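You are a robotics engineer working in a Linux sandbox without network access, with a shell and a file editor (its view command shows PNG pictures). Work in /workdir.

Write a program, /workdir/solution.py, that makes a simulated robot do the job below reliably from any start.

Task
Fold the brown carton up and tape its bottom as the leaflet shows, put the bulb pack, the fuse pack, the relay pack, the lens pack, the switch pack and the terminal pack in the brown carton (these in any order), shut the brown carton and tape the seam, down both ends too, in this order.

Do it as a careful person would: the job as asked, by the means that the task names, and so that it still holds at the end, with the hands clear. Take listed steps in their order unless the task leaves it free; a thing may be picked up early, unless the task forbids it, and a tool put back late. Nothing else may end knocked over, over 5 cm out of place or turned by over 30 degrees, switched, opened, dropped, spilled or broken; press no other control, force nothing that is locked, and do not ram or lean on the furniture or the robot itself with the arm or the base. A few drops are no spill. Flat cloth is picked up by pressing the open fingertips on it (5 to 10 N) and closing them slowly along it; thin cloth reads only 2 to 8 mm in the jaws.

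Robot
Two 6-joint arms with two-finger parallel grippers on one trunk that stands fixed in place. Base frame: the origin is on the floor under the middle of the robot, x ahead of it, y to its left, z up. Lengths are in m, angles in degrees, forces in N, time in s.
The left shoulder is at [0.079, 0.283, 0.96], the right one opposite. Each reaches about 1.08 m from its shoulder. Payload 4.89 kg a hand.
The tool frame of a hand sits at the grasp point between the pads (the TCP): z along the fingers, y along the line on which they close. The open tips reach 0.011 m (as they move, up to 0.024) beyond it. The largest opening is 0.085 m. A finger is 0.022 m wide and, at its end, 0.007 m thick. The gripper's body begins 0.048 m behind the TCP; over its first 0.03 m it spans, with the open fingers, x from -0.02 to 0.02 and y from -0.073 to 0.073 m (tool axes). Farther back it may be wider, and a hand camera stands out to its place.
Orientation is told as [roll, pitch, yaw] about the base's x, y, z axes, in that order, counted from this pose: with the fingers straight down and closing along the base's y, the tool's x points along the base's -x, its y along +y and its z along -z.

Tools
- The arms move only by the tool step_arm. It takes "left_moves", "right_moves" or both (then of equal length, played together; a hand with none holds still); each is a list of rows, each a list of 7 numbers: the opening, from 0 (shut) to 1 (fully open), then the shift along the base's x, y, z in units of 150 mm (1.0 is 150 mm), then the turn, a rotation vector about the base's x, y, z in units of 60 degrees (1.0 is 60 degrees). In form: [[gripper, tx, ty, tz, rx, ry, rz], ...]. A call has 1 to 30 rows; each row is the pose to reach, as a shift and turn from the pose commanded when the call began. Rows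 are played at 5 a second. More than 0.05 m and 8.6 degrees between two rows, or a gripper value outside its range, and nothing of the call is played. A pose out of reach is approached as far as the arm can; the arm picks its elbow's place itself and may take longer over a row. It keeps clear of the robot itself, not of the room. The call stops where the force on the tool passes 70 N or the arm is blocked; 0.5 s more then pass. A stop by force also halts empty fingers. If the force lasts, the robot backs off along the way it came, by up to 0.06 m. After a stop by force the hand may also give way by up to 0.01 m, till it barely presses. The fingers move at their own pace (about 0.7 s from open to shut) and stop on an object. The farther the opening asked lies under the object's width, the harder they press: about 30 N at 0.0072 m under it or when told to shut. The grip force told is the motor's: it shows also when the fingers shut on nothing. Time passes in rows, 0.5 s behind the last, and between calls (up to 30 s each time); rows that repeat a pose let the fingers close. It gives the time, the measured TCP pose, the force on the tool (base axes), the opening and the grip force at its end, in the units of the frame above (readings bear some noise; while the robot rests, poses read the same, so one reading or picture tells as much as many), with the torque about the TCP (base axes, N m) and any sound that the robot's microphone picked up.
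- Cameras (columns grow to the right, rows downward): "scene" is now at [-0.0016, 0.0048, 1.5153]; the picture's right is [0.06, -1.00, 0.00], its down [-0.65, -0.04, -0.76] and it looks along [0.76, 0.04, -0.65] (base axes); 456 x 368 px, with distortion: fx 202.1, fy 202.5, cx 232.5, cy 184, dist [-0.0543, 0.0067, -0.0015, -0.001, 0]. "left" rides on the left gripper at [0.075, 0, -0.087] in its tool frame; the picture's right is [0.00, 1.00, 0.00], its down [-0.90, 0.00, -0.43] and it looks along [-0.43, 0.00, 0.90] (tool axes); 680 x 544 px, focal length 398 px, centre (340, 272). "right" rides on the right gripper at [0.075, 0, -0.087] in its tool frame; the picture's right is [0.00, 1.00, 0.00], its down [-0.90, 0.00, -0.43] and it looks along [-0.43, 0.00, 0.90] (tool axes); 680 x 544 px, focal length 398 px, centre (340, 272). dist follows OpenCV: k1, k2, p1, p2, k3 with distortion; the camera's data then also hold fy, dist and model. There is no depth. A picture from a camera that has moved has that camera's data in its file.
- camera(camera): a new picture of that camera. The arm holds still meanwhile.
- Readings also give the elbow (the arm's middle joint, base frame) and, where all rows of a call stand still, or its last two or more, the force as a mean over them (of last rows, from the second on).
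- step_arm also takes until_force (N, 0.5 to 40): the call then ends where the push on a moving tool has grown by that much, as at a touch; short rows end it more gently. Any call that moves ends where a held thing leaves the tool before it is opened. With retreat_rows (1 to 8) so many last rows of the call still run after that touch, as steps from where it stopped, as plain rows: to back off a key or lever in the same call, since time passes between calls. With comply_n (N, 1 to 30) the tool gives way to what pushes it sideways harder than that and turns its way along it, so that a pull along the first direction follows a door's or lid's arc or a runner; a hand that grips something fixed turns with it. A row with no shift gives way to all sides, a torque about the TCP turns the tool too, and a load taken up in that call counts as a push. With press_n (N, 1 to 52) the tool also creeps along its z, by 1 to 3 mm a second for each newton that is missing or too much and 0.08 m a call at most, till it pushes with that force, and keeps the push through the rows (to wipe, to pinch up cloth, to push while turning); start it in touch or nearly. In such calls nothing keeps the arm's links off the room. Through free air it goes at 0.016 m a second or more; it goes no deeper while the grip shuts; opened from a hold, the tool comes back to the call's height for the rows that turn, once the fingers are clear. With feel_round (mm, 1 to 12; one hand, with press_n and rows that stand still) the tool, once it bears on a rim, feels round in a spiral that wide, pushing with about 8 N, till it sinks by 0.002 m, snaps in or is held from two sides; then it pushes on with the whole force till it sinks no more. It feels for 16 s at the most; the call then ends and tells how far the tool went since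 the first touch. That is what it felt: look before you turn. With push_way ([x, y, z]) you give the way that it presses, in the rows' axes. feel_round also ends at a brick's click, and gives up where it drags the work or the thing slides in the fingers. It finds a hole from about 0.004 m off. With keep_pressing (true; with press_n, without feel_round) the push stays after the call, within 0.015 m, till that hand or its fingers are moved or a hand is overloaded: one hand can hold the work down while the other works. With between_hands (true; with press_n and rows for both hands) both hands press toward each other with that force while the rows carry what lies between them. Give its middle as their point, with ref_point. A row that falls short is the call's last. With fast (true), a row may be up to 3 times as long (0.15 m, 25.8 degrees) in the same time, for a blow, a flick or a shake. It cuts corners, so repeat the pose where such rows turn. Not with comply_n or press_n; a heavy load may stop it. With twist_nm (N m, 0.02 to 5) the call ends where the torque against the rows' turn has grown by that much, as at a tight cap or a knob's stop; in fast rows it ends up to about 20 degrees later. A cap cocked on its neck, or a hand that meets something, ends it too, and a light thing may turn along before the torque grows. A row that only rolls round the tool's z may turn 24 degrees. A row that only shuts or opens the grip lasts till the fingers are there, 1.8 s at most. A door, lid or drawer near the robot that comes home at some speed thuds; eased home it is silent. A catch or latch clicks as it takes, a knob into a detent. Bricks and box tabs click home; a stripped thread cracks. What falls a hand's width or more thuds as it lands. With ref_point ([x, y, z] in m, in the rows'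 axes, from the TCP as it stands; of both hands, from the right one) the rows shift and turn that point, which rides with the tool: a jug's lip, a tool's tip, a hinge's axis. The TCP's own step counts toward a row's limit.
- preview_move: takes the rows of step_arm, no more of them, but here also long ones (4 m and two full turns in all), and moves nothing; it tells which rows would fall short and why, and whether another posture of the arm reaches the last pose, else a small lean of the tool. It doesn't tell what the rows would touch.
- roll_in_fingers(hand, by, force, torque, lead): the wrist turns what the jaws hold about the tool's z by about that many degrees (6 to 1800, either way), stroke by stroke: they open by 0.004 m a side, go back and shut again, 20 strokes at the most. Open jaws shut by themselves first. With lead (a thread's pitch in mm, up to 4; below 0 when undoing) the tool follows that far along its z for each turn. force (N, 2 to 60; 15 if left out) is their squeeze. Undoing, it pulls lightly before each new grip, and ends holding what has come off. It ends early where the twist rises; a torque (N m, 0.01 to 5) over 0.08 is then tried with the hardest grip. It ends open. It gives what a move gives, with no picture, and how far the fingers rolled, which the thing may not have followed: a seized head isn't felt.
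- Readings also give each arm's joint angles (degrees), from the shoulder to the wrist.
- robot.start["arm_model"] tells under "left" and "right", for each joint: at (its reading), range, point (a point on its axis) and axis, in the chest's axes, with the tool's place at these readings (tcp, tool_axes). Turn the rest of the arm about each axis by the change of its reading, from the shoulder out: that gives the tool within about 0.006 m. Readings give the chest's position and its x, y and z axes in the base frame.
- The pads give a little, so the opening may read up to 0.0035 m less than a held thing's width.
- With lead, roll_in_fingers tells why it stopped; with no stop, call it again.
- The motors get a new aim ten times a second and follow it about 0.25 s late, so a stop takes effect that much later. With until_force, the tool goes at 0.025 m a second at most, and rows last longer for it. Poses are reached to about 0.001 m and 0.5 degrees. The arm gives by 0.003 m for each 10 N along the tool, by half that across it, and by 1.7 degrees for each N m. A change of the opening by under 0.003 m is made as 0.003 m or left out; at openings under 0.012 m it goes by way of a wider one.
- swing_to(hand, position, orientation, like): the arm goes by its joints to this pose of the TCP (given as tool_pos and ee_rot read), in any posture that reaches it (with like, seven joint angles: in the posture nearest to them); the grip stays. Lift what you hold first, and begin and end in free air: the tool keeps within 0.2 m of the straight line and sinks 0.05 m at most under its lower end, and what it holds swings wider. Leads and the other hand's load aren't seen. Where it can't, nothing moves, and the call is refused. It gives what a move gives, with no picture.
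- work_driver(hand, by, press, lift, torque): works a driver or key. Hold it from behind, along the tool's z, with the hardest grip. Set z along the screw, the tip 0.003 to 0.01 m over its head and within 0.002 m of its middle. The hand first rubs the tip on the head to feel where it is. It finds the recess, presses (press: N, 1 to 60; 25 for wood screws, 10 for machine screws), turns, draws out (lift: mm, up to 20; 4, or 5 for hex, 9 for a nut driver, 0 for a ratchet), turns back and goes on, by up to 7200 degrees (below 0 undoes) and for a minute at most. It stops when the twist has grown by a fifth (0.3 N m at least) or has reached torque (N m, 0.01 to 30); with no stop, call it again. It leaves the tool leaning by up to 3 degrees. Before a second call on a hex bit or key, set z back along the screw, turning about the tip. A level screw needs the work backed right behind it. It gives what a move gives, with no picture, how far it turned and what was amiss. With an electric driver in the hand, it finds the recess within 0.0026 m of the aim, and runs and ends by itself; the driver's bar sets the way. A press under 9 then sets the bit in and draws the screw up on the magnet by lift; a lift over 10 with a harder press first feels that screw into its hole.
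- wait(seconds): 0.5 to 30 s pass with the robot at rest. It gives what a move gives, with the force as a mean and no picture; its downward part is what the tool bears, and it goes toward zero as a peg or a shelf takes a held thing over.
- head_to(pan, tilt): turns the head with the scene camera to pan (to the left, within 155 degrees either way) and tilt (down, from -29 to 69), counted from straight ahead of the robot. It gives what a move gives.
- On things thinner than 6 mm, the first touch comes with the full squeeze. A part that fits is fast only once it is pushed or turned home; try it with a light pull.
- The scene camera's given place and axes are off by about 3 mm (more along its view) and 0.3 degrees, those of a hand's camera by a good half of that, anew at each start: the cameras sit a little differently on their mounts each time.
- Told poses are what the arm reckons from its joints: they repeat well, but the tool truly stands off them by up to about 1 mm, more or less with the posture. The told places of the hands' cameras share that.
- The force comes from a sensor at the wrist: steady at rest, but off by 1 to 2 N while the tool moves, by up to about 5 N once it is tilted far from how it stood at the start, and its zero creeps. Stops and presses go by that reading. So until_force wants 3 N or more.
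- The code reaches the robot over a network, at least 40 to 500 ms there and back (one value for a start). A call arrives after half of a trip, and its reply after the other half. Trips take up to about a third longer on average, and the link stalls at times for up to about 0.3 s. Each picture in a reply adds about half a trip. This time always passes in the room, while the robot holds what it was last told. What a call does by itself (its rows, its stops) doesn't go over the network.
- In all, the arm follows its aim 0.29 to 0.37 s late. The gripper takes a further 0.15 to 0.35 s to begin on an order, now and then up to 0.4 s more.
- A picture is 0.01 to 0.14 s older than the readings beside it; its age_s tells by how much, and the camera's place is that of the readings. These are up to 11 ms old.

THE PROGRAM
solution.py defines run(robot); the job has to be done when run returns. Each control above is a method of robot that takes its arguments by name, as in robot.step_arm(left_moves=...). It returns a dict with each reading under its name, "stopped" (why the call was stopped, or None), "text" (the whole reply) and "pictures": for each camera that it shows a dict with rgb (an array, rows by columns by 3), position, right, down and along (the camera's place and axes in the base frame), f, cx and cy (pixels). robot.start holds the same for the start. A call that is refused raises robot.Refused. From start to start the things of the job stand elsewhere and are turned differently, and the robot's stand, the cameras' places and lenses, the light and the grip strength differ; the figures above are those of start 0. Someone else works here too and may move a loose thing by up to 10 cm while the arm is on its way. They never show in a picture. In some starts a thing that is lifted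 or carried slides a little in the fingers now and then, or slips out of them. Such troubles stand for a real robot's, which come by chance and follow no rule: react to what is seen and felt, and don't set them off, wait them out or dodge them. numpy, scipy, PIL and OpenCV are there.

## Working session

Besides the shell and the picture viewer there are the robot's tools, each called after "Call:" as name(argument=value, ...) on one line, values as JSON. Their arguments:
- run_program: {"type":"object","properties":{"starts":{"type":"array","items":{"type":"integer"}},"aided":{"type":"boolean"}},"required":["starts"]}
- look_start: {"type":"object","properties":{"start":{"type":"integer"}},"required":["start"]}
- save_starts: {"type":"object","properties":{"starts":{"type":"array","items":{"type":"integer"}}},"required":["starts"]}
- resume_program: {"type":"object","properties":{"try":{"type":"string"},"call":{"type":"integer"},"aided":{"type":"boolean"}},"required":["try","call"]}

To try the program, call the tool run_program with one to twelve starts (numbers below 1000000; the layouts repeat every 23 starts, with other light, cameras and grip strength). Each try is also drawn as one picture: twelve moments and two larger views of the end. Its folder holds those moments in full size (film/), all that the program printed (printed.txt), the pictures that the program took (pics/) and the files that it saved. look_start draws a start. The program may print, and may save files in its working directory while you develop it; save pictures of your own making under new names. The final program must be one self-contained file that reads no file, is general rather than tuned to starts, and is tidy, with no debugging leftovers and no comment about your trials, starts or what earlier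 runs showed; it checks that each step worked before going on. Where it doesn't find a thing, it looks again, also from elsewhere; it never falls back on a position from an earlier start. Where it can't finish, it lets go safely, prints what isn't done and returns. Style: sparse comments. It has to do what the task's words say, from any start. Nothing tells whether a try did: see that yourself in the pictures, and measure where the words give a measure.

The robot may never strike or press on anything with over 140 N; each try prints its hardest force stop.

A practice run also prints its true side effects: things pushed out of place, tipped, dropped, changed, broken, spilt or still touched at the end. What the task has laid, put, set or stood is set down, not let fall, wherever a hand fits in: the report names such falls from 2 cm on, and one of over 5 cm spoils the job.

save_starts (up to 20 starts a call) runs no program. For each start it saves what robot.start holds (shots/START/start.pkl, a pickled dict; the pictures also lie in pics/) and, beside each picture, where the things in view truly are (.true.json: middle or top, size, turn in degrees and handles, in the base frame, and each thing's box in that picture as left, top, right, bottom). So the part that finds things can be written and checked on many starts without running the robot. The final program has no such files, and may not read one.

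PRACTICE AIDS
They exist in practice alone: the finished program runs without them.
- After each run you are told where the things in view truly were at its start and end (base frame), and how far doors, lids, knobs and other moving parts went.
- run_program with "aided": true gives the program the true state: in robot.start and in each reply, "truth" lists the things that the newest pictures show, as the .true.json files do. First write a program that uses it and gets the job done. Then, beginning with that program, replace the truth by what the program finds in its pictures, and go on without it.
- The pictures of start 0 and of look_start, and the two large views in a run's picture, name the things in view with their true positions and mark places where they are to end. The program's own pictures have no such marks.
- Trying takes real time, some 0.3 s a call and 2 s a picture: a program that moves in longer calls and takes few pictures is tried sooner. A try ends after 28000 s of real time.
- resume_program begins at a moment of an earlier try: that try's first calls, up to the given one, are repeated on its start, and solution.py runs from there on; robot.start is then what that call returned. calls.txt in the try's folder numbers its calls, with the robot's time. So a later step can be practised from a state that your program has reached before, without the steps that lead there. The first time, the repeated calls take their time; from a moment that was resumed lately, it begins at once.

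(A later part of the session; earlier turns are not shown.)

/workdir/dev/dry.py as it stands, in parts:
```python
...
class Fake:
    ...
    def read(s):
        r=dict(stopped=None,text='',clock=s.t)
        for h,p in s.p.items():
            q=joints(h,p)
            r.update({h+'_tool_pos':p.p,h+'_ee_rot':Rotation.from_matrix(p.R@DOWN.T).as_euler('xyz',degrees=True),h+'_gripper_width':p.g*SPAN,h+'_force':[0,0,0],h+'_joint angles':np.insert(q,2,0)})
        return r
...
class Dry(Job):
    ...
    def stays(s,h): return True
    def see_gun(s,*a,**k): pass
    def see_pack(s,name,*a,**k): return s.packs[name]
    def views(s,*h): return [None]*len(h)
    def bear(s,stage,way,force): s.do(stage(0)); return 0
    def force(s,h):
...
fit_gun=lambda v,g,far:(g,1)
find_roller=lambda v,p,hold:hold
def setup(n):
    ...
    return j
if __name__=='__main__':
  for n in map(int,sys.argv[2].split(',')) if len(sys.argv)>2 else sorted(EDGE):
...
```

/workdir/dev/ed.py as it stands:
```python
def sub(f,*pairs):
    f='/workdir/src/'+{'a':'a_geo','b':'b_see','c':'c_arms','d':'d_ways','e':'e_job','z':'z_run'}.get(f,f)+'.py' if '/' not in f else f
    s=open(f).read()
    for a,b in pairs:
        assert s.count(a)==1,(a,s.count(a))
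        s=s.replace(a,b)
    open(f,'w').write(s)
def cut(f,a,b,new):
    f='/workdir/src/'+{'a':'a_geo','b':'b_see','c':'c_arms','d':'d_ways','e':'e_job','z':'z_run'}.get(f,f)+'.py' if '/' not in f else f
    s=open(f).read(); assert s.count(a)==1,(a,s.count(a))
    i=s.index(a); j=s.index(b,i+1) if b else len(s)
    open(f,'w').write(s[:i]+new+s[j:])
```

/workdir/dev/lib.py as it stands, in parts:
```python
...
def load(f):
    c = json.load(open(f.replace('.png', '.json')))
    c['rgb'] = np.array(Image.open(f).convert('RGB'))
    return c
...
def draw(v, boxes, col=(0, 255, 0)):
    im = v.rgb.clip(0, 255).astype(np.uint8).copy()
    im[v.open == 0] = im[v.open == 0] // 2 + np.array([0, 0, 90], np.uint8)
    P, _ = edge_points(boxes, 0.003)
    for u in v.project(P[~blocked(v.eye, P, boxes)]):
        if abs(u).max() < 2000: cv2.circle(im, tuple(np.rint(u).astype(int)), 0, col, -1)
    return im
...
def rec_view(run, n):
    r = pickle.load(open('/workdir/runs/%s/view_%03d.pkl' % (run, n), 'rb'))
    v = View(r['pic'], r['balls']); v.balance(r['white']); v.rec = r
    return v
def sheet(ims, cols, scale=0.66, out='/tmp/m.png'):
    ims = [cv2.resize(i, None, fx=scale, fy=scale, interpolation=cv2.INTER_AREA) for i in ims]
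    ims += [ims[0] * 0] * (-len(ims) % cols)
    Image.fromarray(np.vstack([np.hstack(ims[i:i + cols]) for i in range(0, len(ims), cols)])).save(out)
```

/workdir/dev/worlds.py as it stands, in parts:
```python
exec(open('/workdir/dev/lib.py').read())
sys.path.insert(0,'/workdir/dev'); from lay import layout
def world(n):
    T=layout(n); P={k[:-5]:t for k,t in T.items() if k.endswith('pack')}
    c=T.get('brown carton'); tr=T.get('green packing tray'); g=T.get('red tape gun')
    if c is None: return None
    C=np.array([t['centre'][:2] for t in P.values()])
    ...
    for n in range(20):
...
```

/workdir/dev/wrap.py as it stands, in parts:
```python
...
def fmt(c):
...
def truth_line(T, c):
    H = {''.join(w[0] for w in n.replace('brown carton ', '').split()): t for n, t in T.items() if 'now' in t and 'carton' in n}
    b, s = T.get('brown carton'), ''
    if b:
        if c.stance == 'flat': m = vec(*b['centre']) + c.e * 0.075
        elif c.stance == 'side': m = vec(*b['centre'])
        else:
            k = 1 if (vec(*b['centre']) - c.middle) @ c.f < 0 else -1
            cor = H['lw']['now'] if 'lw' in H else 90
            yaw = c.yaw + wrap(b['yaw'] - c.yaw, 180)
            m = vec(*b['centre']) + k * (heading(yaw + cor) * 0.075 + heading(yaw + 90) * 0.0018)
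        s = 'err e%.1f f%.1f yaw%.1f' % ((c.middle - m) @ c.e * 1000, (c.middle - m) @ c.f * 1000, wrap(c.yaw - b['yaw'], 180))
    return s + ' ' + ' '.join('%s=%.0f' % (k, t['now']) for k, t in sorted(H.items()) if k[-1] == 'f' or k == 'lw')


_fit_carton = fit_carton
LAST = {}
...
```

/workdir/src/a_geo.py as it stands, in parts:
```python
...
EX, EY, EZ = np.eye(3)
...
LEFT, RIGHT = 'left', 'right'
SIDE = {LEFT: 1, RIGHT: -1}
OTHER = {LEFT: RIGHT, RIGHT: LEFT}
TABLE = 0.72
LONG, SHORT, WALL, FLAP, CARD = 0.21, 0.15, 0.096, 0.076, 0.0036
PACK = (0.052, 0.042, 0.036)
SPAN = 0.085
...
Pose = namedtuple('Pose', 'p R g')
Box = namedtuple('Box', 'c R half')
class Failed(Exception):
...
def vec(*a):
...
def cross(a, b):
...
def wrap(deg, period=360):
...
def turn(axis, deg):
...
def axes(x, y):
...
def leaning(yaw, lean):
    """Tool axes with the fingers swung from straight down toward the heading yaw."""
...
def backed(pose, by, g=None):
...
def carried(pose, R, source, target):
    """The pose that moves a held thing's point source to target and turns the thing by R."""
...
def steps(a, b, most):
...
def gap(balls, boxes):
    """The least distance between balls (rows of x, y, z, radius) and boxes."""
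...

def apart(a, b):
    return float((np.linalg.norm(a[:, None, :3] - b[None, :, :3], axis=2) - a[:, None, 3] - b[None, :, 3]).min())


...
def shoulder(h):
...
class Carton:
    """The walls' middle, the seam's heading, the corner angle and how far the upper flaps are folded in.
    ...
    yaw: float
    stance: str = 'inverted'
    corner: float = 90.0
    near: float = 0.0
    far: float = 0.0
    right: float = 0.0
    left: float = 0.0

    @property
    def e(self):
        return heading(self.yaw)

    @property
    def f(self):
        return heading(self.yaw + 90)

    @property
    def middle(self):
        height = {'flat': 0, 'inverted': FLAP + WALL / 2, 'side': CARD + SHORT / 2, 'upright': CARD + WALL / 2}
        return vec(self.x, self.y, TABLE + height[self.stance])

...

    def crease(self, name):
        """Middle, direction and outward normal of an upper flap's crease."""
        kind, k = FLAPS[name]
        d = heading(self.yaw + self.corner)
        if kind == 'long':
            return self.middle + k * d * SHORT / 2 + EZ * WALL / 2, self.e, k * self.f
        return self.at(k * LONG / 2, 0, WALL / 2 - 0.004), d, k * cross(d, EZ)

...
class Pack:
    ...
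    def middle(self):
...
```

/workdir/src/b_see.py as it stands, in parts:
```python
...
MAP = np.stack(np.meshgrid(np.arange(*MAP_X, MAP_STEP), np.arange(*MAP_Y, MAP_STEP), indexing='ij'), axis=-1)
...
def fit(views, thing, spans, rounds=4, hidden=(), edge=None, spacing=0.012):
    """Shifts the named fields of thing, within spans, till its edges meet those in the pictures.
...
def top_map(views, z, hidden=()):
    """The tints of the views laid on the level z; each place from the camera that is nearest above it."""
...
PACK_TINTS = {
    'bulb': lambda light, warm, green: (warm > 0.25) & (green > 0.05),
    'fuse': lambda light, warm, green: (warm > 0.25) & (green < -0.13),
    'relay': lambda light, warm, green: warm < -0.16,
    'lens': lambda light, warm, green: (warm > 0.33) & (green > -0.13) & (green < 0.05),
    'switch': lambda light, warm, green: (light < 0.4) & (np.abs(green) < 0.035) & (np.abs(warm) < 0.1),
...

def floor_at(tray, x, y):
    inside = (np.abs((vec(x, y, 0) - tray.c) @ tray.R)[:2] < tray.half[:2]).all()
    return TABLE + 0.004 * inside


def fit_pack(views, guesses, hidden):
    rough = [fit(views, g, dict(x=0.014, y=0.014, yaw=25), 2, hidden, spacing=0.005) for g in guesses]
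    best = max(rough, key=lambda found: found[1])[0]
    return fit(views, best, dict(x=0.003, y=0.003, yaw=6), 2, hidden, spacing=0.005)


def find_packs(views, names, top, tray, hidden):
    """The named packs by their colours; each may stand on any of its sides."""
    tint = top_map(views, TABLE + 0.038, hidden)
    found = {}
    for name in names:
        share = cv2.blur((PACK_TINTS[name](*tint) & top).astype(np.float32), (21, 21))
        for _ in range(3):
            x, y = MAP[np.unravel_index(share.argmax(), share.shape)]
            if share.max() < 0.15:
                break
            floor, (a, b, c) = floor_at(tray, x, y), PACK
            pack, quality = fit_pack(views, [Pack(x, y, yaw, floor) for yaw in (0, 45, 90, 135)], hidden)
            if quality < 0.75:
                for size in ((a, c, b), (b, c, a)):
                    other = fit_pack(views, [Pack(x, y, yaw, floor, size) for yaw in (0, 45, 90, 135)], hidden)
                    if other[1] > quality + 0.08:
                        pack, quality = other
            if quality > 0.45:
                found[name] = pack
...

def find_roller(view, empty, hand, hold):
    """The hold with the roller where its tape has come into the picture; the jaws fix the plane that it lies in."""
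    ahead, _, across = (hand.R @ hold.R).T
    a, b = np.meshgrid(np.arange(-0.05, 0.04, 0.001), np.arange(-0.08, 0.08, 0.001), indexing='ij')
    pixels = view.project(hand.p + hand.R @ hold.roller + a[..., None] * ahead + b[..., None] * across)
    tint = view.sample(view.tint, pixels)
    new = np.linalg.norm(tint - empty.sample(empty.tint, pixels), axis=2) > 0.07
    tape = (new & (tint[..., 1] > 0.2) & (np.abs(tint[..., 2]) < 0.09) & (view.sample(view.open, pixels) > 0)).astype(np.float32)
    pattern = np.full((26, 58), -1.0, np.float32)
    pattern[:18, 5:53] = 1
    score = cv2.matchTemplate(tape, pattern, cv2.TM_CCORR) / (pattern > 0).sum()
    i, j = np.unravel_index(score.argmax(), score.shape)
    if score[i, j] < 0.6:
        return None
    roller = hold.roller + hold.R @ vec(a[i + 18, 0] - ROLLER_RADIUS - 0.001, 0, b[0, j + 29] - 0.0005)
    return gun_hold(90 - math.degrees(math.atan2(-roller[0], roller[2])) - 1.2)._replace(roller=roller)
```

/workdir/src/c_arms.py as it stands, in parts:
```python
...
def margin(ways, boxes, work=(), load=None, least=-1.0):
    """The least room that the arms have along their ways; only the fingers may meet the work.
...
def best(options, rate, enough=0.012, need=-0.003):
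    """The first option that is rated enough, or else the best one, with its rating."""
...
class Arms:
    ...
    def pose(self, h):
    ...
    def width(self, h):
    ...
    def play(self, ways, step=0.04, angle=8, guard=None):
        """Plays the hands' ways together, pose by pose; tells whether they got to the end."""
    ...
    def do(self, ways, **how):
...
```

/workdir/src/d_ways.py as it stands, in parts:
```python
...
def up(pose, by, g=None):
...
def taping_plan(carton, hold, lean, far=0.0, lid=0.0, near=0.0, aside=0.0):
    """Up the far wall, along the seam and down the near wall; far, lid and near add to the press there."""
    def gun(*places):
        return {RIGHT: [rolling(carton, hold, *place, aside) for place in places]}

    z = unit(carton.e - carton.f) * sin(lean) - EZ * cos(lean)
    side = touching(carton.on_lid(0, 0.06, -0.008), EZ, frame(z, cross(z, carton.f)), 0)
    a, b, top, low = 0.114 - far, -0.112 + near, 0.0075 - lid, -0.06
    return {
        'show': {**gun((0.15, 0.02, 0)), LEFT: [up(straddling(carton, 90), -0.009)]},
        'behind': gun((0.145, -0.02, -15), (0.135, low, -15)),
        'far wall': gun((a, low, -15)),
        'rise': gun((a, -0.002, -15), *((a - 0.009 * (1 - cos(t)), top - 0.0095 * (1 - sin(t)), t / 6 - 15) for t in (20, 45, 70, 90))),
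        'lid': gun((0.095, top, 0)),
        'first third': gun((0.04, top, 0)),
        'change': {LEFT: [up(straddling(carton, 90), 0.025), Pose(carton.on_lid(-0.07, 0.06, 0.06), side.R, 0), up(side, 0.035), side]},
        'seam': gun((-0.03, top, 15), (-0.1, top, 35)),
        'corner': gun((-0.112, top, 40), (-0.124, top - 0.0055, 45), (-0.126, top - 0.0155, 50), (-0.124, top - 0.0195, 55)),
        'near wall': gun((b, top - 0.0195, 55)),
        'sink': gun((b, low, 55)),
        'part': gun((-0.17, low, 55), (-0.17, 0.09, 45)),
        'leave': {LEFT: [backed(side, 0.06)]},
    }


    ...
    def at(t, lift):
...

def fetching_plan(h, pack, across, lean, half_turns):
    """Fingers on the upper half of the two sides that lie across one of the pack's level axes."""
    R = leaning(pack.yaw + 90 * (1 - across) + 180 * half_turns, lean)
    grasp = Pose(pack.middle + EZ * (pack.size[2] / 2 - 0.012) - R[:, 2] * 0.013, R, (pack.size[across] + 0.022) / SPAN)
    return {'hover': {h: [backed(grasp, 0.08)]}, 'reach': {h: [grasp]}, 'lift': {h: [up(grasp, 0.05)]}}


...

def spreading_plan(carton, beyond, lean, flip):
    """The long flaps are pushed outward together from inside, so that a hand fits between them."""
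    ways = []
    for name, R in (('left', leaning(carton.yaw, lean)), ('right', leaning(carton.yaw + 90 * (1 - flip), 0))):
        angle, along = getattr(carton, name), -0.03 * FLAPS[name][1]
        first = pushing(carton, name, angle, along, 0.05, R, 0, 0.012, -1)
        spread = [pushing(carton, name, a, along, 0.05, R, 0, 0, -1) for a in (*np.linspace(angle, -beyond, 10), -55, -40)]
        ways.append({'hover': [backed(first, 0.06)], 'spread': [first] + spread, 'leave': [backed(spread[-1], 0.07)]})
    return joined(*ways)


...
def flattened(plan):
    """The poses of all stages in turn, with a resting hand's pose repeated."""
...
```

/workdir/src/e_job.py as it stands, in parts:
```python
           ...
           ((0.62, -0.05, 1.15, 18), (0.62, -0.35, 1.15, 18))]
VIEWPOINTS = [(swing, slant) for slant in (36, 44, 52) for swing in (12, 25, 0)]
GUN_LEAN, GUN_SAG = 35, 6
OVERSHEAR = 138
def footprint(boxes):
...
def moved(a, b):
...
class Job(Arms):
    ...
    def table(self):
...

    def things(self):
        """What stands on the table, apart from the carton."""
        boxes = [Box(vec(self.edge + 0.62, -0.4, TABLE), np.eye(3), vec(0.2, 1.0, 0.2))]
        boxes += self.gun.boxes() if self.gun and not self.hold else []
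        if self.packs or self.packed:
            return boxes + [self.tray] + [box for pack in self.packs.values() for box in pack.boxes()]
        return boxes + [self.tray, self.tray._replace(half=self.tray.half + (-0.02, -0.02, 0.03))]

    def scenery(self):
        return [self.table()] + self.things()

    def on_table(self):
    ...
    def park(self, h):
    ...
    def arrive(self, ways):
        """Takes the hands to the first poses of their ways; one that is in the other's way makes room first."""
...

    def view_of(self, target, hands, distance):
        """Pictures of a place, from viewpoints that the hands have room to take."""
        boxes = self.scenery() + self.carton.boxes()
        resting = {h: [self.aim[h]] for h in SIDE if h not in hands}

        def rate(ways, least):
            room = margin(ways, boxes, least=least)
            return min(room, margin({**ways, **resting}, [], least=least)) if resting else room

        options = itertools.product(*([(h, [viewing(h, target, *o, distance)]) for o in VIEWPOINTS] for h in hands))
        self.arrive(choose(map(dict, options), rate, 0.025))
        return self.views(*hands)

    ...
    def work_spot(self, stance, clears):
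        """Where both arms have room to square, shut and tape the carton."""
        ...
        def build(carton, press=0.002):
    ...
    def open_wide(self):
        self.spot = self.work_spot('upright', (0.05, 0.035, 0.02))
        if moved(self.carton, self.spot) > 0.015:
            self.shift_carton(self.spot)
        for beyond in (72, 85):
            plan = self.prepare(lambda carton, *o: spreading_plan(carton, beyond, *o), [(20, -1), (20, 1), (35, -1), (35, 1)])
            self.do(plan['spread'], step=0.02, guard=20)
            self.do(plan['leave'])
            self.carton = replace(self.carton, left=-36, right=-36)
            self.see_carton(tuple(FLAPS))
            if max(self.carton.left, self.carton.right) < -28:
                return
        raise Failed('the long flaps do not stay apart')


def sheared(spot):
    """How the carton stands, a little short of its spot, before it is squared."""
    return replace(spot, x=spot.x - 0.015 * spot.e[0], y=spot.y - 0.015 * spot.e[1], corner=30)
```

View /tmp/m.png

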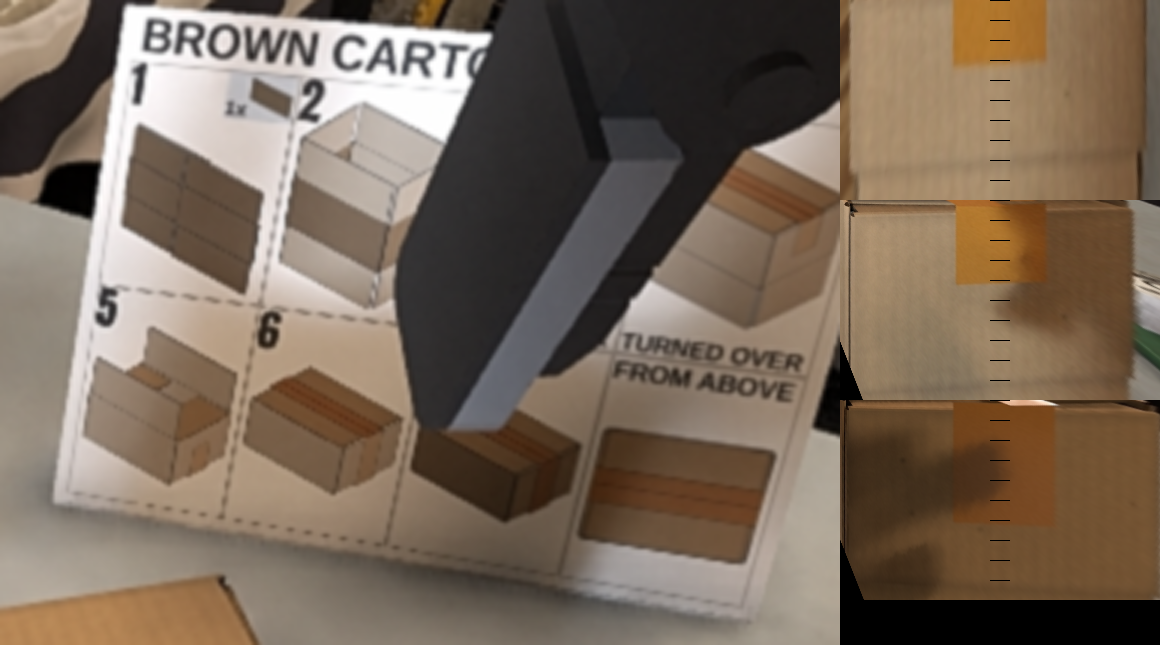

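```bash
cd /workdir; python3 - <<'EOF'
exec(open('/workdir/dev/ed.py').read())
cut('d','def fetching_plan(','def spreading_plan','''def holding(pack, across, lean, half_turns, slack):
    """Fingers on the upper half of the two sides that lie across one of the pack's level axes."""
    R = leaning(pack.yaw + 90 * (1 - across) + 180 * half_turns, lean)
    return Pose(pack.middle + EZ * (pack.size[2] / 2 - 0.012) - R[:, 2] * 0.013, R, (pack.size[across] + slack) / SPAN)


def fetching_plan(h, pack, *grip):
    grasp = holding(pack, *grip, 0.022)
    return {'hover': {h: [backed(grasp, 0.08)]}, 'reach': {h: [grasp]}, 'lift': {h: [up(holding(pack, *grip, -0.01), 0.05)]}}


def setting_plan(h, berth, *grip):
    """Sets the held pack down, rolled onto the lower edge that faces the berth's open side."""
    pack, toward, roll, high = berth
    edge = pack.middle + toward * pack.size[1] / 2 - EZ * pack.size[2] / 2
    held, free = (carried(holding(pack, *grip, slack), turn(cross(EZ, toward), roll), edge, edge) for slack in (-0.01, 0.01))
    return {'hover': {h: [up(held, high)]}, 'sink': {h: [up(held, z) for z in steps(high, 0, 0.04)]},
            'release': {h: [free] * 3}, 'leave': {h: [backed(free, 0.025), up(backed(free, 0.025), high - 0.025)]}}


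Berth = namedtuple('Berth', 'pack toward roll high')


def berth_in(carton, size, column, row, base=None):
    """A place for a pack in the carton; the outer columns lie on the short flaps and need the hand leant inward."""
    floor = base or TABLE + CARD * (1 + abs(column))
    pack = Pack(*carton.at(0.062 * column, 0.033 * row, 0)[:2], carton.yaw + 90, floor, size)
    return Berth(pack, -carton.e * (column or 1), 20 * abs(column), TABLE + 0.2 - floor)


''')
sub('d',("a, b, top, low = 0.114 - far, -0.112 + near, 0.0075 - lid, -0.06","a, b, top, low, lower = 0.114 - far, -0.112 + near, 0.0075 - lid, -0.055, -0.074"),
("'sink': gun((b, low, 55)),","'sink': gun((b, lower, 55)),"),("gun((-0.17, low, 55), (-0.17, 0.09, 45))","gun((-0.17, lower, 55), (-0.17, 0.09, 45))"))
cut('b','def floor_at(','def find_roller','''def fit_pack(views, guesses, hidden):
    rough = [fit(views, g, dict(x=0.012, y=0.012, yaw=22), 2, hidden, spacing=0.005)[0] for g in guesses]
    return max((fit(views, g, dict(x=0.003, y=0.003, yaw=5), 2, hidden, spacing=0.005) for g in rough), key=lambda found: found[1])


def find_pack(views, name, region, floor_at, hidden):
    """A pack by its colour; it may stand on any of its sides."""
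    share = cv2.blur((PACK_TINTS[name](*top_map(views, TABLE + 0.038, hidden)) & region).astype(np.float32), (21, 21))
    for _ in range(3):
        x, y = MAP[np.unravel_index(share.argmax(), share.shape)]
        if share.max() < 0.15:
            break
        found = (None, 0.5)
        for order, handicap in (((0, 1, 2), 0.0), ((0, 2, 1), 0.08), ((1, 2, 0), 0.08)):
            if found[1] < 0.8:
                size = tuple(PACK[i] for i in order)
                pack, quality = fit_pack(views, [Pack(x, y, yaw, floor_at(x, y), size) for yaw in (0, 45, 90, 135)], hidden)
                found = max(found, (pack, quality - handicap), key=lambda f: f[1])
        if found[0]:
            return found[0]
        share[np.linalg.norm(MAP - (x, y), axis=2) < 0.04] = 0


''')
sub('a',("def apart(a, b):",'''def over(box, points, beyond=0.0):
    """Whether points (x, y) lie over a level box, or by no more than beyond outside it."""
    return (np.abs((points - box.c[:2]) @ box.R[:2, :2]) < box.half[:2] + beyond).all(axis=-1)


def apart(a, b):'''),
("    def crease(self, name):",'''    @property
    def inside(self):
        return Box(self.middle, axes(self.e, self.f), vec(LONG, SHORT, WALL) / 2)

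    def crease(self, name):'''))
sub('e',("""    def things(self):
        \"\"\"What stands on the table, apart from the carton.\"\"\"""","""    def things(self, but=None):
        \"\"\"What stands on the table, apart from the carton and the pack named.\"\"\""""),
("[box for pack in self.packs.values() for box in pack.boxes()]","[pack.boxes()[0] for name, pack in {**self.packs, **self.packed}.items() if name != but]"),
("""    def scenery(self):
        return [self.table()] + self.things()""","""    def scenery(self, but=None):
        return [self.table()] + self.things(but)"""),
("GUN_LEAN, GUN_SAG","""SLOTS = [(-1, 1), (-1, -1), (1, 1), (1, -1), (0, 1), (0, -1)]
STOWING_GRIPS = [(1, lean) for lean in (6, -20, 0, 12, -14, -26)]
RELAY_GRIPS = [(across, lean) for lean in (0, 15, 30, -15, 42) for across in (1, 0)]
GUN_LEAN, GUN_SAG"""),
("""        raise Failed('the long flaps do not stay apart')
""","""        raise Failed('the long flaps do not stay apart')

    # -------------------------------------------------------- packing

    def floor_at(self, x, y):
        if over(self.carton.inside, vec(x, y)):
            return TABLE + 1.5 * CARD
        return TABLE + 0.004 * over(self.tray, vec(x, y))

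    def note_pack(self, name, pack):
        self.packs.pop(name, None)
        self.packed.pop(name, None)
        (self.packed if over(self.carton.inside, pack.middle[:2]) else self.packs)[name] = pack

    def seek_packs(self, names, place):
        \"\"\"Looks for packs round place, and then all over the work area.\"\"\"
        names = list(names)
        for target, distance, radius in ((place, 0.3, 0.22), (self.carton.middle, 0.36, 0.2), (place, 0.45, 0.4), (self.carton.middle, 0.5, 0.5)):
            h = LEFT if target[1] > self.carton.y + 0.1 else RIGHT
            self.park(OTHER[h])
            views = self.view_of(target, [h], distance, steep=True)
            region = self.on_table() & (np.linalg.norm(MAP - target[:2], axis=2) < radius)
            for name in list(names):
                pack = find_pack(views, name, region, self.floor_at, self.carton.boxes() + self.gun.boxes())
                if pack:
                    self.note_pack(name, pack)
                    names.remove(name)
            if not names:
                return
        raise Failed('the %s pack was not found' % names[0])

    def pack_stays(self, name, h):
        \"\"\"Measures a pack anew from close by; tells whether it is about where it was thought to be.\"\"\"
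        pack = {**self.packs, **self.packed}[name]
        views = self.views(h)
        found, quality = fit_pack(views, [pack, replace(pack, yaw=pack.yaw + 90)], self.things(name) + self.carton.boxes())
        print('   #%d %s q%.2f moved %.4f %s' % (self.robot.n, name, quality, moved(found, pack), pack_error(self.robot.truth, name, found)))
        if quality > 0.5:
            self.note_pack(name, found)
        return quality > 0.5

    def best_half(self, build, boxes, least):
        \"\"\"Which way round the hand has more room for a plan, and how much.\"\"\"
        return best((0, 1), lambda half, low: margin(flattened(build(half)), boxes, least=low), need=least)

    def best_transfer(self, h, name, pack, berth, grips, least=-0.003):
        \"\"\"The hand, the grip and the hand's half turns at both ends that suit a transfer best, with their room.\"\"\"
        boxes = self.scenery(name)[1:] + self.carton.boxes()
        found, top = None, least
        for grip in grips:
            taken, room = self.best_half(lambda half: fetching_plan(h, pack, *grip, half), boxes, top)
            if taken is not None:
                put, left = self.best_half(lambda half: setting_plan(h, berth, *grip, half), boxes, top)
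                if put is not None:
                    found, top = (h, grip, taken, put), min(room, left)
            if top > 0.008:
                break
        return found, top

    def berth_for(self, name):
        size, others = self.packs[name].size, [pack.boxes()[0] for pack in self.packed.values()]
        floor = [berth_in(self.carton, size, *slot) for slot in SLOTS]
        tops = [berth_in(self.carton, size, 0, row, box.c[2] + box.half[2]) for row in (1, -1, 0) for box in others
                if over(box, self.carton.at(0, 0.033 * row, 0)[:2], -0.008)]
        for berth in floor + tops:
            if gap(footprint(berth.pack.boxes()), others) > -0.002:
                yield berth

    def relay_places(self, name):
        \"\"\"Free places for a pack, those first that both hands reach most easily.\"\"\"
        things = self.things(name) + self.carton.boxes()
        places = [vec(self.edge + inset, y, TABLE) for inset in np.arange(0.045, 0.3, 0.02) for y in np.arange(self.gun.y, self.end - 0.05, 0.02)]
        for place in sorted(places, key=lambda p: max(math.dist(p, shoulder(LEFT)) - 0.08, math.dist(p, shoulder(RIGHT)))):
            on_tray = over(self.tray, place[:2], -0.045)
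            if gap(vec([*place[:2], TABLE + 0.02 + 0.03 * on_tray, 0.0]), things) > (0.037 if on_tray else 0.04):
                for yaw in range(0, 180, 15):
                    yield Berth(Pack(*place[:2], yaw, self.floor_at(*place[:2]), self.packs[name].size), EX, 0, 0.05)

    def next_move(self, name):
        \"\"\"A transfer into the carton, or else one to a place from where the right hand can go on.\"\"\"
        pack = self.packs[name]
        for berth in self.berth_for(name):
            for h in (RIGHT, LEFT):
                transfer, _ = self.best_transfer(h, name, pack, berth, STOWING_GRIPS)
                if transfer:
                    return berth, transfer
            boxes = self.scenery(name)[1:] + self.carton.boxes()
            grips = [g for g in STOWING_GRIPS if self.best_half(lambda half: setting_plan(RIGHT, berth, *g, half), boxes, -0.003)[0] is not None]
            for relay in self.relay_places(name) if grips else ():
                if any(self.best_half(lambda half: fetching_plan(RIGHT, relay.pack, *g, half), boxes, 0.004)[0] is not None for g in grips):
                    for h in SIDE:
                        transfer, _ = self.best_transfer(h, name, pack, relay, RELAY_GRIPS, 0.001)
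                        if transfer:
                            return relay, transfer
        raise Failed('no hand can take the %s pack to the carton' % name)

    def move_pack(self, name):
        pack = self.packs[name]
        berth, (h, grip, taken, put) = self.next_move(name)
        print('   ', name, h, grip, taken, put, fmt(berth.pack), berth.roll)
        self.park(OTHER[h])
        self.arrive(fetching_plan(h, pack, *grip, taken)['hover'])
        if not self.pack_stays(name, h):
            return self.seek_packs([name], pack.middle)
        if moved(pack, self.packs[name]) > 0.03:
            return
        pack = replace(self.packs[name], yaw=pack.yaw + wrap(self.packs[name].yaw - pack.yaw, 180))
        plan = fetching_plan(h, pack, *grip, taken)
        self.do(plan['hover'])
        self.do(plan['reach'], step=0.02, guard=10)
        self.grip(**{h: plan['lift'][h][0].g})
        self.show('held')
        self.check_pack(h, pack.size[grip[0]])
        del self.packs[name]
        self.load[h] = vec([0, 0, 0.02, 0.036])
        self.do(plan['lift'], step=0.015)
        plan = setting_plan(h, berth, *grip, put)
        self.arrive(plan['hover'])
        self.check_pack(h, pack.size[grip[0]])
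        if berth.high > 0.05:
            self.stays([h])
        self.play(plan['sink'], step=0.02, guard=8)
        self.show('sunk %.4f' % (self.pose(h).p[2] - plan['sink'][h][-1].p[2]))
        self.load[h] = None
        self.do(plan['release'])
        self.do(plan['leave'], step=0.02)
        self.note_pack(name, berth.pack)
        if not self.pack_stays(name, h):
            self.seek_packs([name], berth.pack.middle)

    def check_pack(self, h, width):
        if not -0.005 < self.width(h) - width < 0.004:
            raise Failed('the pack is not in the hand')

    def pack_up(self):
        self.seek_packs(PACK_TINTS, self.tray.c)
        for _ in range(30):
            if not self.packs:
                return
            self.move_pack(min(self.packs, key=lambda name: math.dist(self.packs[name].middle, shoulder(RIGHT))))
        raise Failed('the packs do not get into the carton')
"""),
("def view_of(self, target, hands, distance):","def view_of(self, target, hands, distance, steep=False):"),
("for o in VIEWPOINTS] for h in hands))","for o in STEEP_VIEWPOINTS * steep + VIEWPOINTS] for h in hands))"),
("VIEWPOINTS = [(swing, slant) for slant in (36, 44, 52) for swing in (12, 25, 0)]","VIEWPOINTS = [(swing, slant) for slant in (36, 44, 52) for swing in (12, 25, 0)]\nSTEEP_VIEWPOINTS = [(swing, slant) for slant in (8, 18, 27) for swing in (12, 0)]"))
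sub('/workdir/dev/wrap.py',("        s = 'err e%.1f","""        W = [T.get('brown carton %s wall' % k) for k in ('left', 'right')]
        if all(W) and c.stance != 'flat': m = (vec(*W[0]['centre']) + vec(*W[1]['centre'])) / 2
        s = 'err e%.1f"""),
("_fit_carton = fit_carton","""def pack_error(T, name, p):
    t = T.get(name + ' pack')
    return 'err %.1f %.1f z%.1f yaw%.0f' % (*(p.middle - vec(*t['centre'])) * 1000, wrap(p.yaw - t['yaw'], 180)) if t else ''


_fit_carton = fit_carton"""))
sub('/workdir/dev/dry.py',("    def see_pack(s,name,*a,**k): return s.packs[name]\n","""    def pack_stays(s,name,h): return True
    def seek_packs(s,names,place): s.park(RIGHT); s.view_of(place,[LEFT],.3,True); s.packs=dict(s.true_packs)
    def show(s,*a): pass
"""),("def bear(s,stage,way,force)","def bear(s,stage,way,force,*a)"),("find_roller=lambda v,p,hold:hold","find_roller=lambda v,e,p,hold:hold\nfmt=lambda c:'(%.3f %.3f %d)'%(c.x,c.y,c.yaw)\n_print=print\nVERB=len(sys.argv)>3\ndef print(*a,**k):\n    if VERB or not str(a[0]).startswith('   '): _print(*a,**k)"),
("if __name__=='__main__':","""def upright(s):
    s.carton=s.spot=s.work_spot('upright',(0.05,0.035,0.02)); s.carton=replace(s.carton,left=-36,right=-36)
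Dry.upright=upright
if __name__=='__main__':"""))
EOF
time python3 dev/dry.py upright,pack_up 0 v
```

```text
    fuse right (1, 6) 1 0 (0.764 -0.072 42) 20
    lens right (1, -26) 0 0 (0.715 -0.116 42) 20
    bulb right (1, -26) 0 1 (0.847 -0.164 42) 20
    terminal left (0, 15) 0 1 (0.721 0.012 0) 0
    terminal right (1, -26) 1 0 (0.798 -0.208 42) 20
    relay left (0, 15) 0 1 (0.721 0.012 0) 0
    relay right (1, -20) 1 1 (0.806 -0.118 42) 0
    switch left (0, 15) 0 1 (0.721 0.012 0) 0
    switch right (1, -20) 1 0 (0.756 -0.162 42) 0
0 ok upri(0.10 -0.14 -48) pack(0.10 -0.14 -48) t328 calls 113 cpu 8
real	0m8.434s
user	0m8.307s
sys	0m0.110s
```

```bash
cd /workdir; dev/build pack_up,seal 037_start0/state_250.pkl; (python3 dev/dry.py upright,pack_up 1,2,5,6,7,8,9,10 > /tmp/d1.txt 2>&1 &  python3 dev/dry.py upright,pack_up 11,12,13,14,15,16,17,19 > /tmp/d2.txt 2>&1; wait); cat /tmp/d1.txt /tmp/d2.txt
```

```text
1847 lines
1 ok upri(0.10 -0.20 -48) pack(0.10 -0.20 -48) t197 calls 77 cpu 2
2 ok upri(0.10 -0.28 -48) pack(0.10 -0.28 -48) t269 calls 101 cpu 3
5 ok upri(0.10 -0.20 -48) pack(0.10 -0.20 -48) t211 calls 77 cpu 2
6 ok upri(0.10 -0.30 -48) pack(0.10 -0.30 -48) t335 calls 124 cpu 3
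7 ok upri(0.10 -0.14 -48) pack(0.10 -0.14 -48) t255 calls 95 cpu 4
8 ok upri(0.10 -0.18 -48) pack(0.10 -0.18 -48) t184 calls 73 cpu 2
9 ok upri(0.10 -0.14 -48) pack(0.10 -0.14 -48) t378 calls 130 cpu 10
10 ok upri(0.10 -0.15 -48) pack(0.10 -0.15 -48) t199 calls 73 cpu 3
11 ok upri(0.10 -0.21 -48) pack(0.10 -0.21 -48) t216 calls 77 cpu 3
12 ok upri(0.10 -0.15 -48) pack(0.10 -0.15 -48) t192 calls 76 cpu 3
13 ok upri(0.10 -0.14 -48) pack(0.10 -0.14 -48) t187 calls 72 cpu 2
14 ok upri(0.10 -0.15 -48) pack(0.10 -0.15 -48) t223 calls 84 cpu 4
15 ok upri(0.10 -0.18 -48) pack(0.10 -0.18 -48) t205 calls 75 cpu 2
16 ok upri(0.10 -0.23 -48) pack(0.10 -0.23 -48) t296 calls 102 cpu 4
17 ok upri(0.10 -0.21 -48) pack(0.10 -0.21 -48) t338 calls 117 cpu 8
19 ok upri(0.10 -0.19 -48) pack(0.10 -0.19 -48) t221 calls 83 cpu 3
```

Call:
resume_program(try="037_start0", call=250, aided=true)

```text
start 0: the program ran to its end; ended at 1005 s after 144 calls; force stops 0; side effects: post box4 is still touched; picture: runs/038_start0/film.png
truly, at the start (base frame, m): brown carton middle [0.843, -0.094, 0.722], turned -97.0 degrees; bulb pack middle [0.807, 0.234, 0.742], turned -99.0 degrees; brown carton inside top [0.802, -0.089, 0.798], turned -97.0 degrees; fuse pack middle [0.79, 0.15, 0.742], turned -104.0 degrees; relay pack middle [0.885, 0.219, 0.742], turned -100.0 degrees; lens pack middle [0.869, 0.135, 0.742], turned -97.0 degrees; switch pack middle [0.964, 0.204, 0.742], turned -103.0 degrees; terminal pack middle [0.947, 0.12, 0.742], turned -101.0 degrees; brown carton back bottom flap middle [0.74, -0.232, 0.731], turned to 0.0 degrees (shut 90.0, open 0.0); brown carton right bottom flap middle [0.74, -0.263, 0.724], turned to -0.0 degrees (shut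 90.0, open 0.0); brown carton front bottom flap middle [0.758, -0.083, 0.722], turned to 0.0 degrees (shut 90.0, open 0.0); brown carton left bottom flap middle [0.765, -0.054, 0.728], turned to 0.0 degrees (shut 90.0, open 0.0); brown carton back wall middle [0.826, -0.242, 0.731], turned to 178.0 degrees (shut 90.0, open 0.0); green packing tray middle [0.877, 0.177, 0.726], turned -101.0 degrees; brown carton left wall middle [0.847, -0.064, 0.728], turned to 2.0 degrees (shut 90.0, open 0.0); brown carton back top flap middle [0.911, -0.253, 0.731], turned to 0.0 degrees (shut 90.0, open 0.0)
truly, at the end (base frame, m): brown carton middle [0.84, -0.085, 0.77], turned -51.0 degrees; bulb pack middle [0.846, -0.163, 0.745], turned -139.0 degrees; brown carton inside top [0.781, -0.133, 0.728], turned -51.0 degrees; fuse pack middle [0.771, -0.068, 0.745], turned -142.0 degrees; relay pack middle [0.81, -0.113, 0.742], turned 40.0 degrees; switch pack middle [0.965, 0.204, 0.742], turned -103.0 degrees; terminal pack middle [0.79, -0.206, 0.745], turned 42.0 degrees; green packing tray middle [0.877, 0.177, 0.726], turned -101.0 degrees; brown carton front top flap middle [0.858, -0.07, 0.849], turned to -36.4 degrees (shut 90.0, open 0.0); brown carton front bottom flap middle [0.811, -0.109, 0.722], turned to 90.1 degrees (shut 90.0, open 0.0); brown carton left wall middle [0.714, -0.052, 0.77], turned to 88.3 degrees (shut 90.0, open 0.0); brown carton left top flap middle [0.714, -0.052, 0.852], turned to -0.5 degrees (shut 90.0, open 0.0); brown carton left bottom flap middle [0.739, -0.081, 0.725], turned to 89.7 degrees (shut 90.0, open 0.0); brown carton right bottom flap middle [0.825, -0.189, 0.725], turned to 89.7 degrees (shut 90.0, open 0.0); carton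 leaflet middle [1.259, -0.107, 0.853], turned -72.0 degrees
truly, parts that move: brown carton back bottom flap turns from 90 (shut) to 0 (open) degrees: 0 at the start, 0 to 90.3 on the way, 90.1 at the end; brown carton right bottom flap turns from 90 (shut) to 0 (open) degrees: -0 at the start, -0 to 90 on the way, 89.7 at the end; brown carton front bottom flap turns from 90 (shut) to 0 (open) degrees: 0 at the start, 0 to 90.3 on the way, 90.1 at the end; brown carton left bottom flap turns from 90 (shut) to 0 (open) degrees: 0 at the start, 0 to 90 on the way, 89.7 at the end; brown carton back wall turns from 90 (shut) to 0 (open) degrees: 178 at the start, 91.4 to 178 on the way, 91.7 at the end; brown carton left wall turns from 90 (shut) to 0 (open) degrees: 2 at the start, 2 to 88.6 on the way, 88.3 at the end; brown carton back top flap turns from 90 (shut) to 0 (open) degrees: 0 at the start, -37.8 to 0 on the way, -37.8 at the end; brown carton left top flap turns from 90 (shut) to 0 (open) degrees: -0.5 at the start, -0.5 to -0.5 on the way, -0.5 at the end
r F[1.0, -0.4, 4.6] w0.0413
   #316 lens q0.88 moved 0.0059 err -1.1 -0.1 z0.2 yaw0
    bulb right (1, -26) 1 1 (0.8479 -0.1624 39.8) 20
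   #320 bulb q0.91 moved 0.0045 err 0.7 1.8 z0.0 yaw1
   #323 held l F[0.2, -0.2, -0.6] w0.0627 r F[-1.0, 0.1, 0.4] w0.0413
   #328 stays q0.51
   #329 sunk 0.0001 l F[0.1, -0.1, -0.4] w0.0627 r F[-2.2, -0.1, -2.2] w0.0413
   #333 bulb q0.82 moved 0.0114 err 2.1 0.7 z0.2 yaw-2
    terminal left (0, 15) 1 1 (0.7230 0.0204 0.0) 0
   #338 terminal q0.85 moved 0.0051 err 2.8 -0.8 z0.0 yaw1
   #341 held l F[0.7, 0.1, 0.6] w0.0512 r F[-0.4, 0.2, 0.9] w0.0518
   #346 sunk 0.0007 l F[0.4, 0.1, 0.6] w0.0512 r F[-0.4, 0.2, 1.4] w0.0518
   #350 terminal q0.57 moved 0.0019 err -0.3 -1.5 z0.0 yaw0
    terminal right (1, -20) 1 0 (0.7972 -0.2047 39.8) 20
   #355 terminal q0.58 moved 0.0075 err -7.0 -0.7 z0.0 yaw-0
   #358 held l F[0.3, 0.5, -0.3] w0.0621 r F[-1.7, -0.3, -0.2] w0.0413
   #363 stays q0.53
   #364 sunk -0.0003 l F[0.5, -0.1, -0.4] w0.0621 r F[0.2, -0.8, 3.2] w0.0413
   #368 terminal q0.86 moved 0.0118 err -1.3 -0.3 z0.2 yaw-1
    relay left (1, -26) 0 1 (0.8082 -0.1148 39.8) 0
   #374 relay q0.89 moved 0.0050 err 1.1 2.2 z0.0 yaw0
   #377 held l F[0.6, 0.1, 0.2] w0.0413 r F[-0.2, -0.2, 1.1] w0.0525
   #382 stays q0.70
   #383 sunk 0.0002 l F[0.3, 0.0, -0.1] w0.0413 r F[-0.4, 0.5, 1.3] w0.0525
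   #387 relay q0.92 moved 0.0020 err -1.9 -0.4 z-0.4 yaw0
    switch left (0, 15) 1 1 (0.7230 0.0204 0.0) 0
   #392 switch q0.61 moved 0.0226 err 4.0 19.4 z3.0 yaw3
   #394 stopped in row 4 (left hand): the force on the tool changed by as much as was asked; the commanded pose now lies on the row's line, as far along as the tool got
   #394 failed l F[1.9, 0.4, 2.3] w0.0742 r F[-0.7, 0.3, 1.4] w0.0525
  File "solution.py", line 1696, in pack_up
    self.move_pack(min(self.packs, key=lambda name: math.dist(self.packs[name].middle, shoulder(RIGHT))))
    ~~~~~~~~~~~~~~^^^^^^^^^^^^^^^^^^^^^^^^^^^^^^^^^^^^^^^^^^^^^^^^^^^^^^^^^^^^^^^^^^^^^^^^^^^^^^^^^^^^^^^
  File "solution.py", line 1666, in move_pack
    self.do(plan['reach'], step=0.02, guard=10)
    ~~~~~~~^^^^^^^^^^^^^^^^^^^^^^^^^^^^^^^^^^^^
  File "solution.py", line 779, in do
    raise Failed(self.reading['stopped'] or 'a hand fell short')
<run_path>.Failed: stopped in row 4 (left hand): the force on the tool changed by as much as was asked; the commanded pose now lies on the row's line, as far along as the tool got

== #394 t1004 end upr(0.7828 -0.1360 -50.2 c90 n-1 f1 r-39 l-36)
```

```bash
cd /workdir; head -12 runs/038_start0/printed.txt | cut -c1-150; ls runs/038_start0/view* | sed 's/.*view_//;s/.pkl//' | tr '\n' ' '; cat > /tmp/a.py <<'EOF'
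exec(open('/workdir/dev/lib.py').read())
S=pickle.load(open('/workdir/runs/038_start0/state_394.pkl','rb')); c=Carton(**S['carton'][2])
print(S['packs'])
n0=int(sorted(glob.glob('/workdir/runs/038_start0/view*'))[0][-7:-4])
ims=[draw(rec_view('038_start0',n),c.boxes()) for n in (n0,350,355,363,387,392)]
sheet(ims,3,0.64)
EOF
python3 /tmp/a.py
```

```text
    fuse right (1, 6) 0 0 (0.7685 -0.0672 39.8) 20
   #269 fuse q0.92 moved 0.0037 err -0.5 -0.9 z0.0 yaw-0
   #272 held l F[-0.1, -0.5, -0.5] w0.0851 r F[-0.1, -0.3, 1.0] w0.0406
   #277 stays q0.36
   #278 sunk 0.0002 l F[0.2, -0.4, -0.9] w0.0851 r F[-0.1, -0.4, 1.0] w0.0406
   #282 fuse q0.89 moved 0.0062 err -0.6 1.0 z0.2 yaw1
    lens left (0, 15) 1 1 (0.7230 0.0204 0.0) 0
   #287 lens q0.88 moved 0.0051 err 2.2 -1.1 z0.0 yaw0
   #290 held l F[0.4, 0.1, -0.2] w0.0509 r F[-0.3, 0.0, 1.0] w0.0525
   #294 sunk 0.0004 l F[0.3, -0.4, 0.4] w0.0509 r F[-0.6, 0.1, 0.9] w0.0525
   #298 lens q0.89 moved 0.0010 err -0.7 -1.2 z0.0 yaw-0
    lens right (1, -20) 1 0 (0.7178 -0.1095 39.8) 20
254 259 264 269 277 282 287 298 303 311 316 320 328 333 338 350 355 363 368 374 382 387 392 {'switch': ('@', 'Pack', {'x': 0.9679884488372769, 'y': 0.2233637149440201, 'yaw': 79.77113334330629, 'floor': np.float64(0.724), 'size': (0.052, 0.036, 0.042)})}
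```

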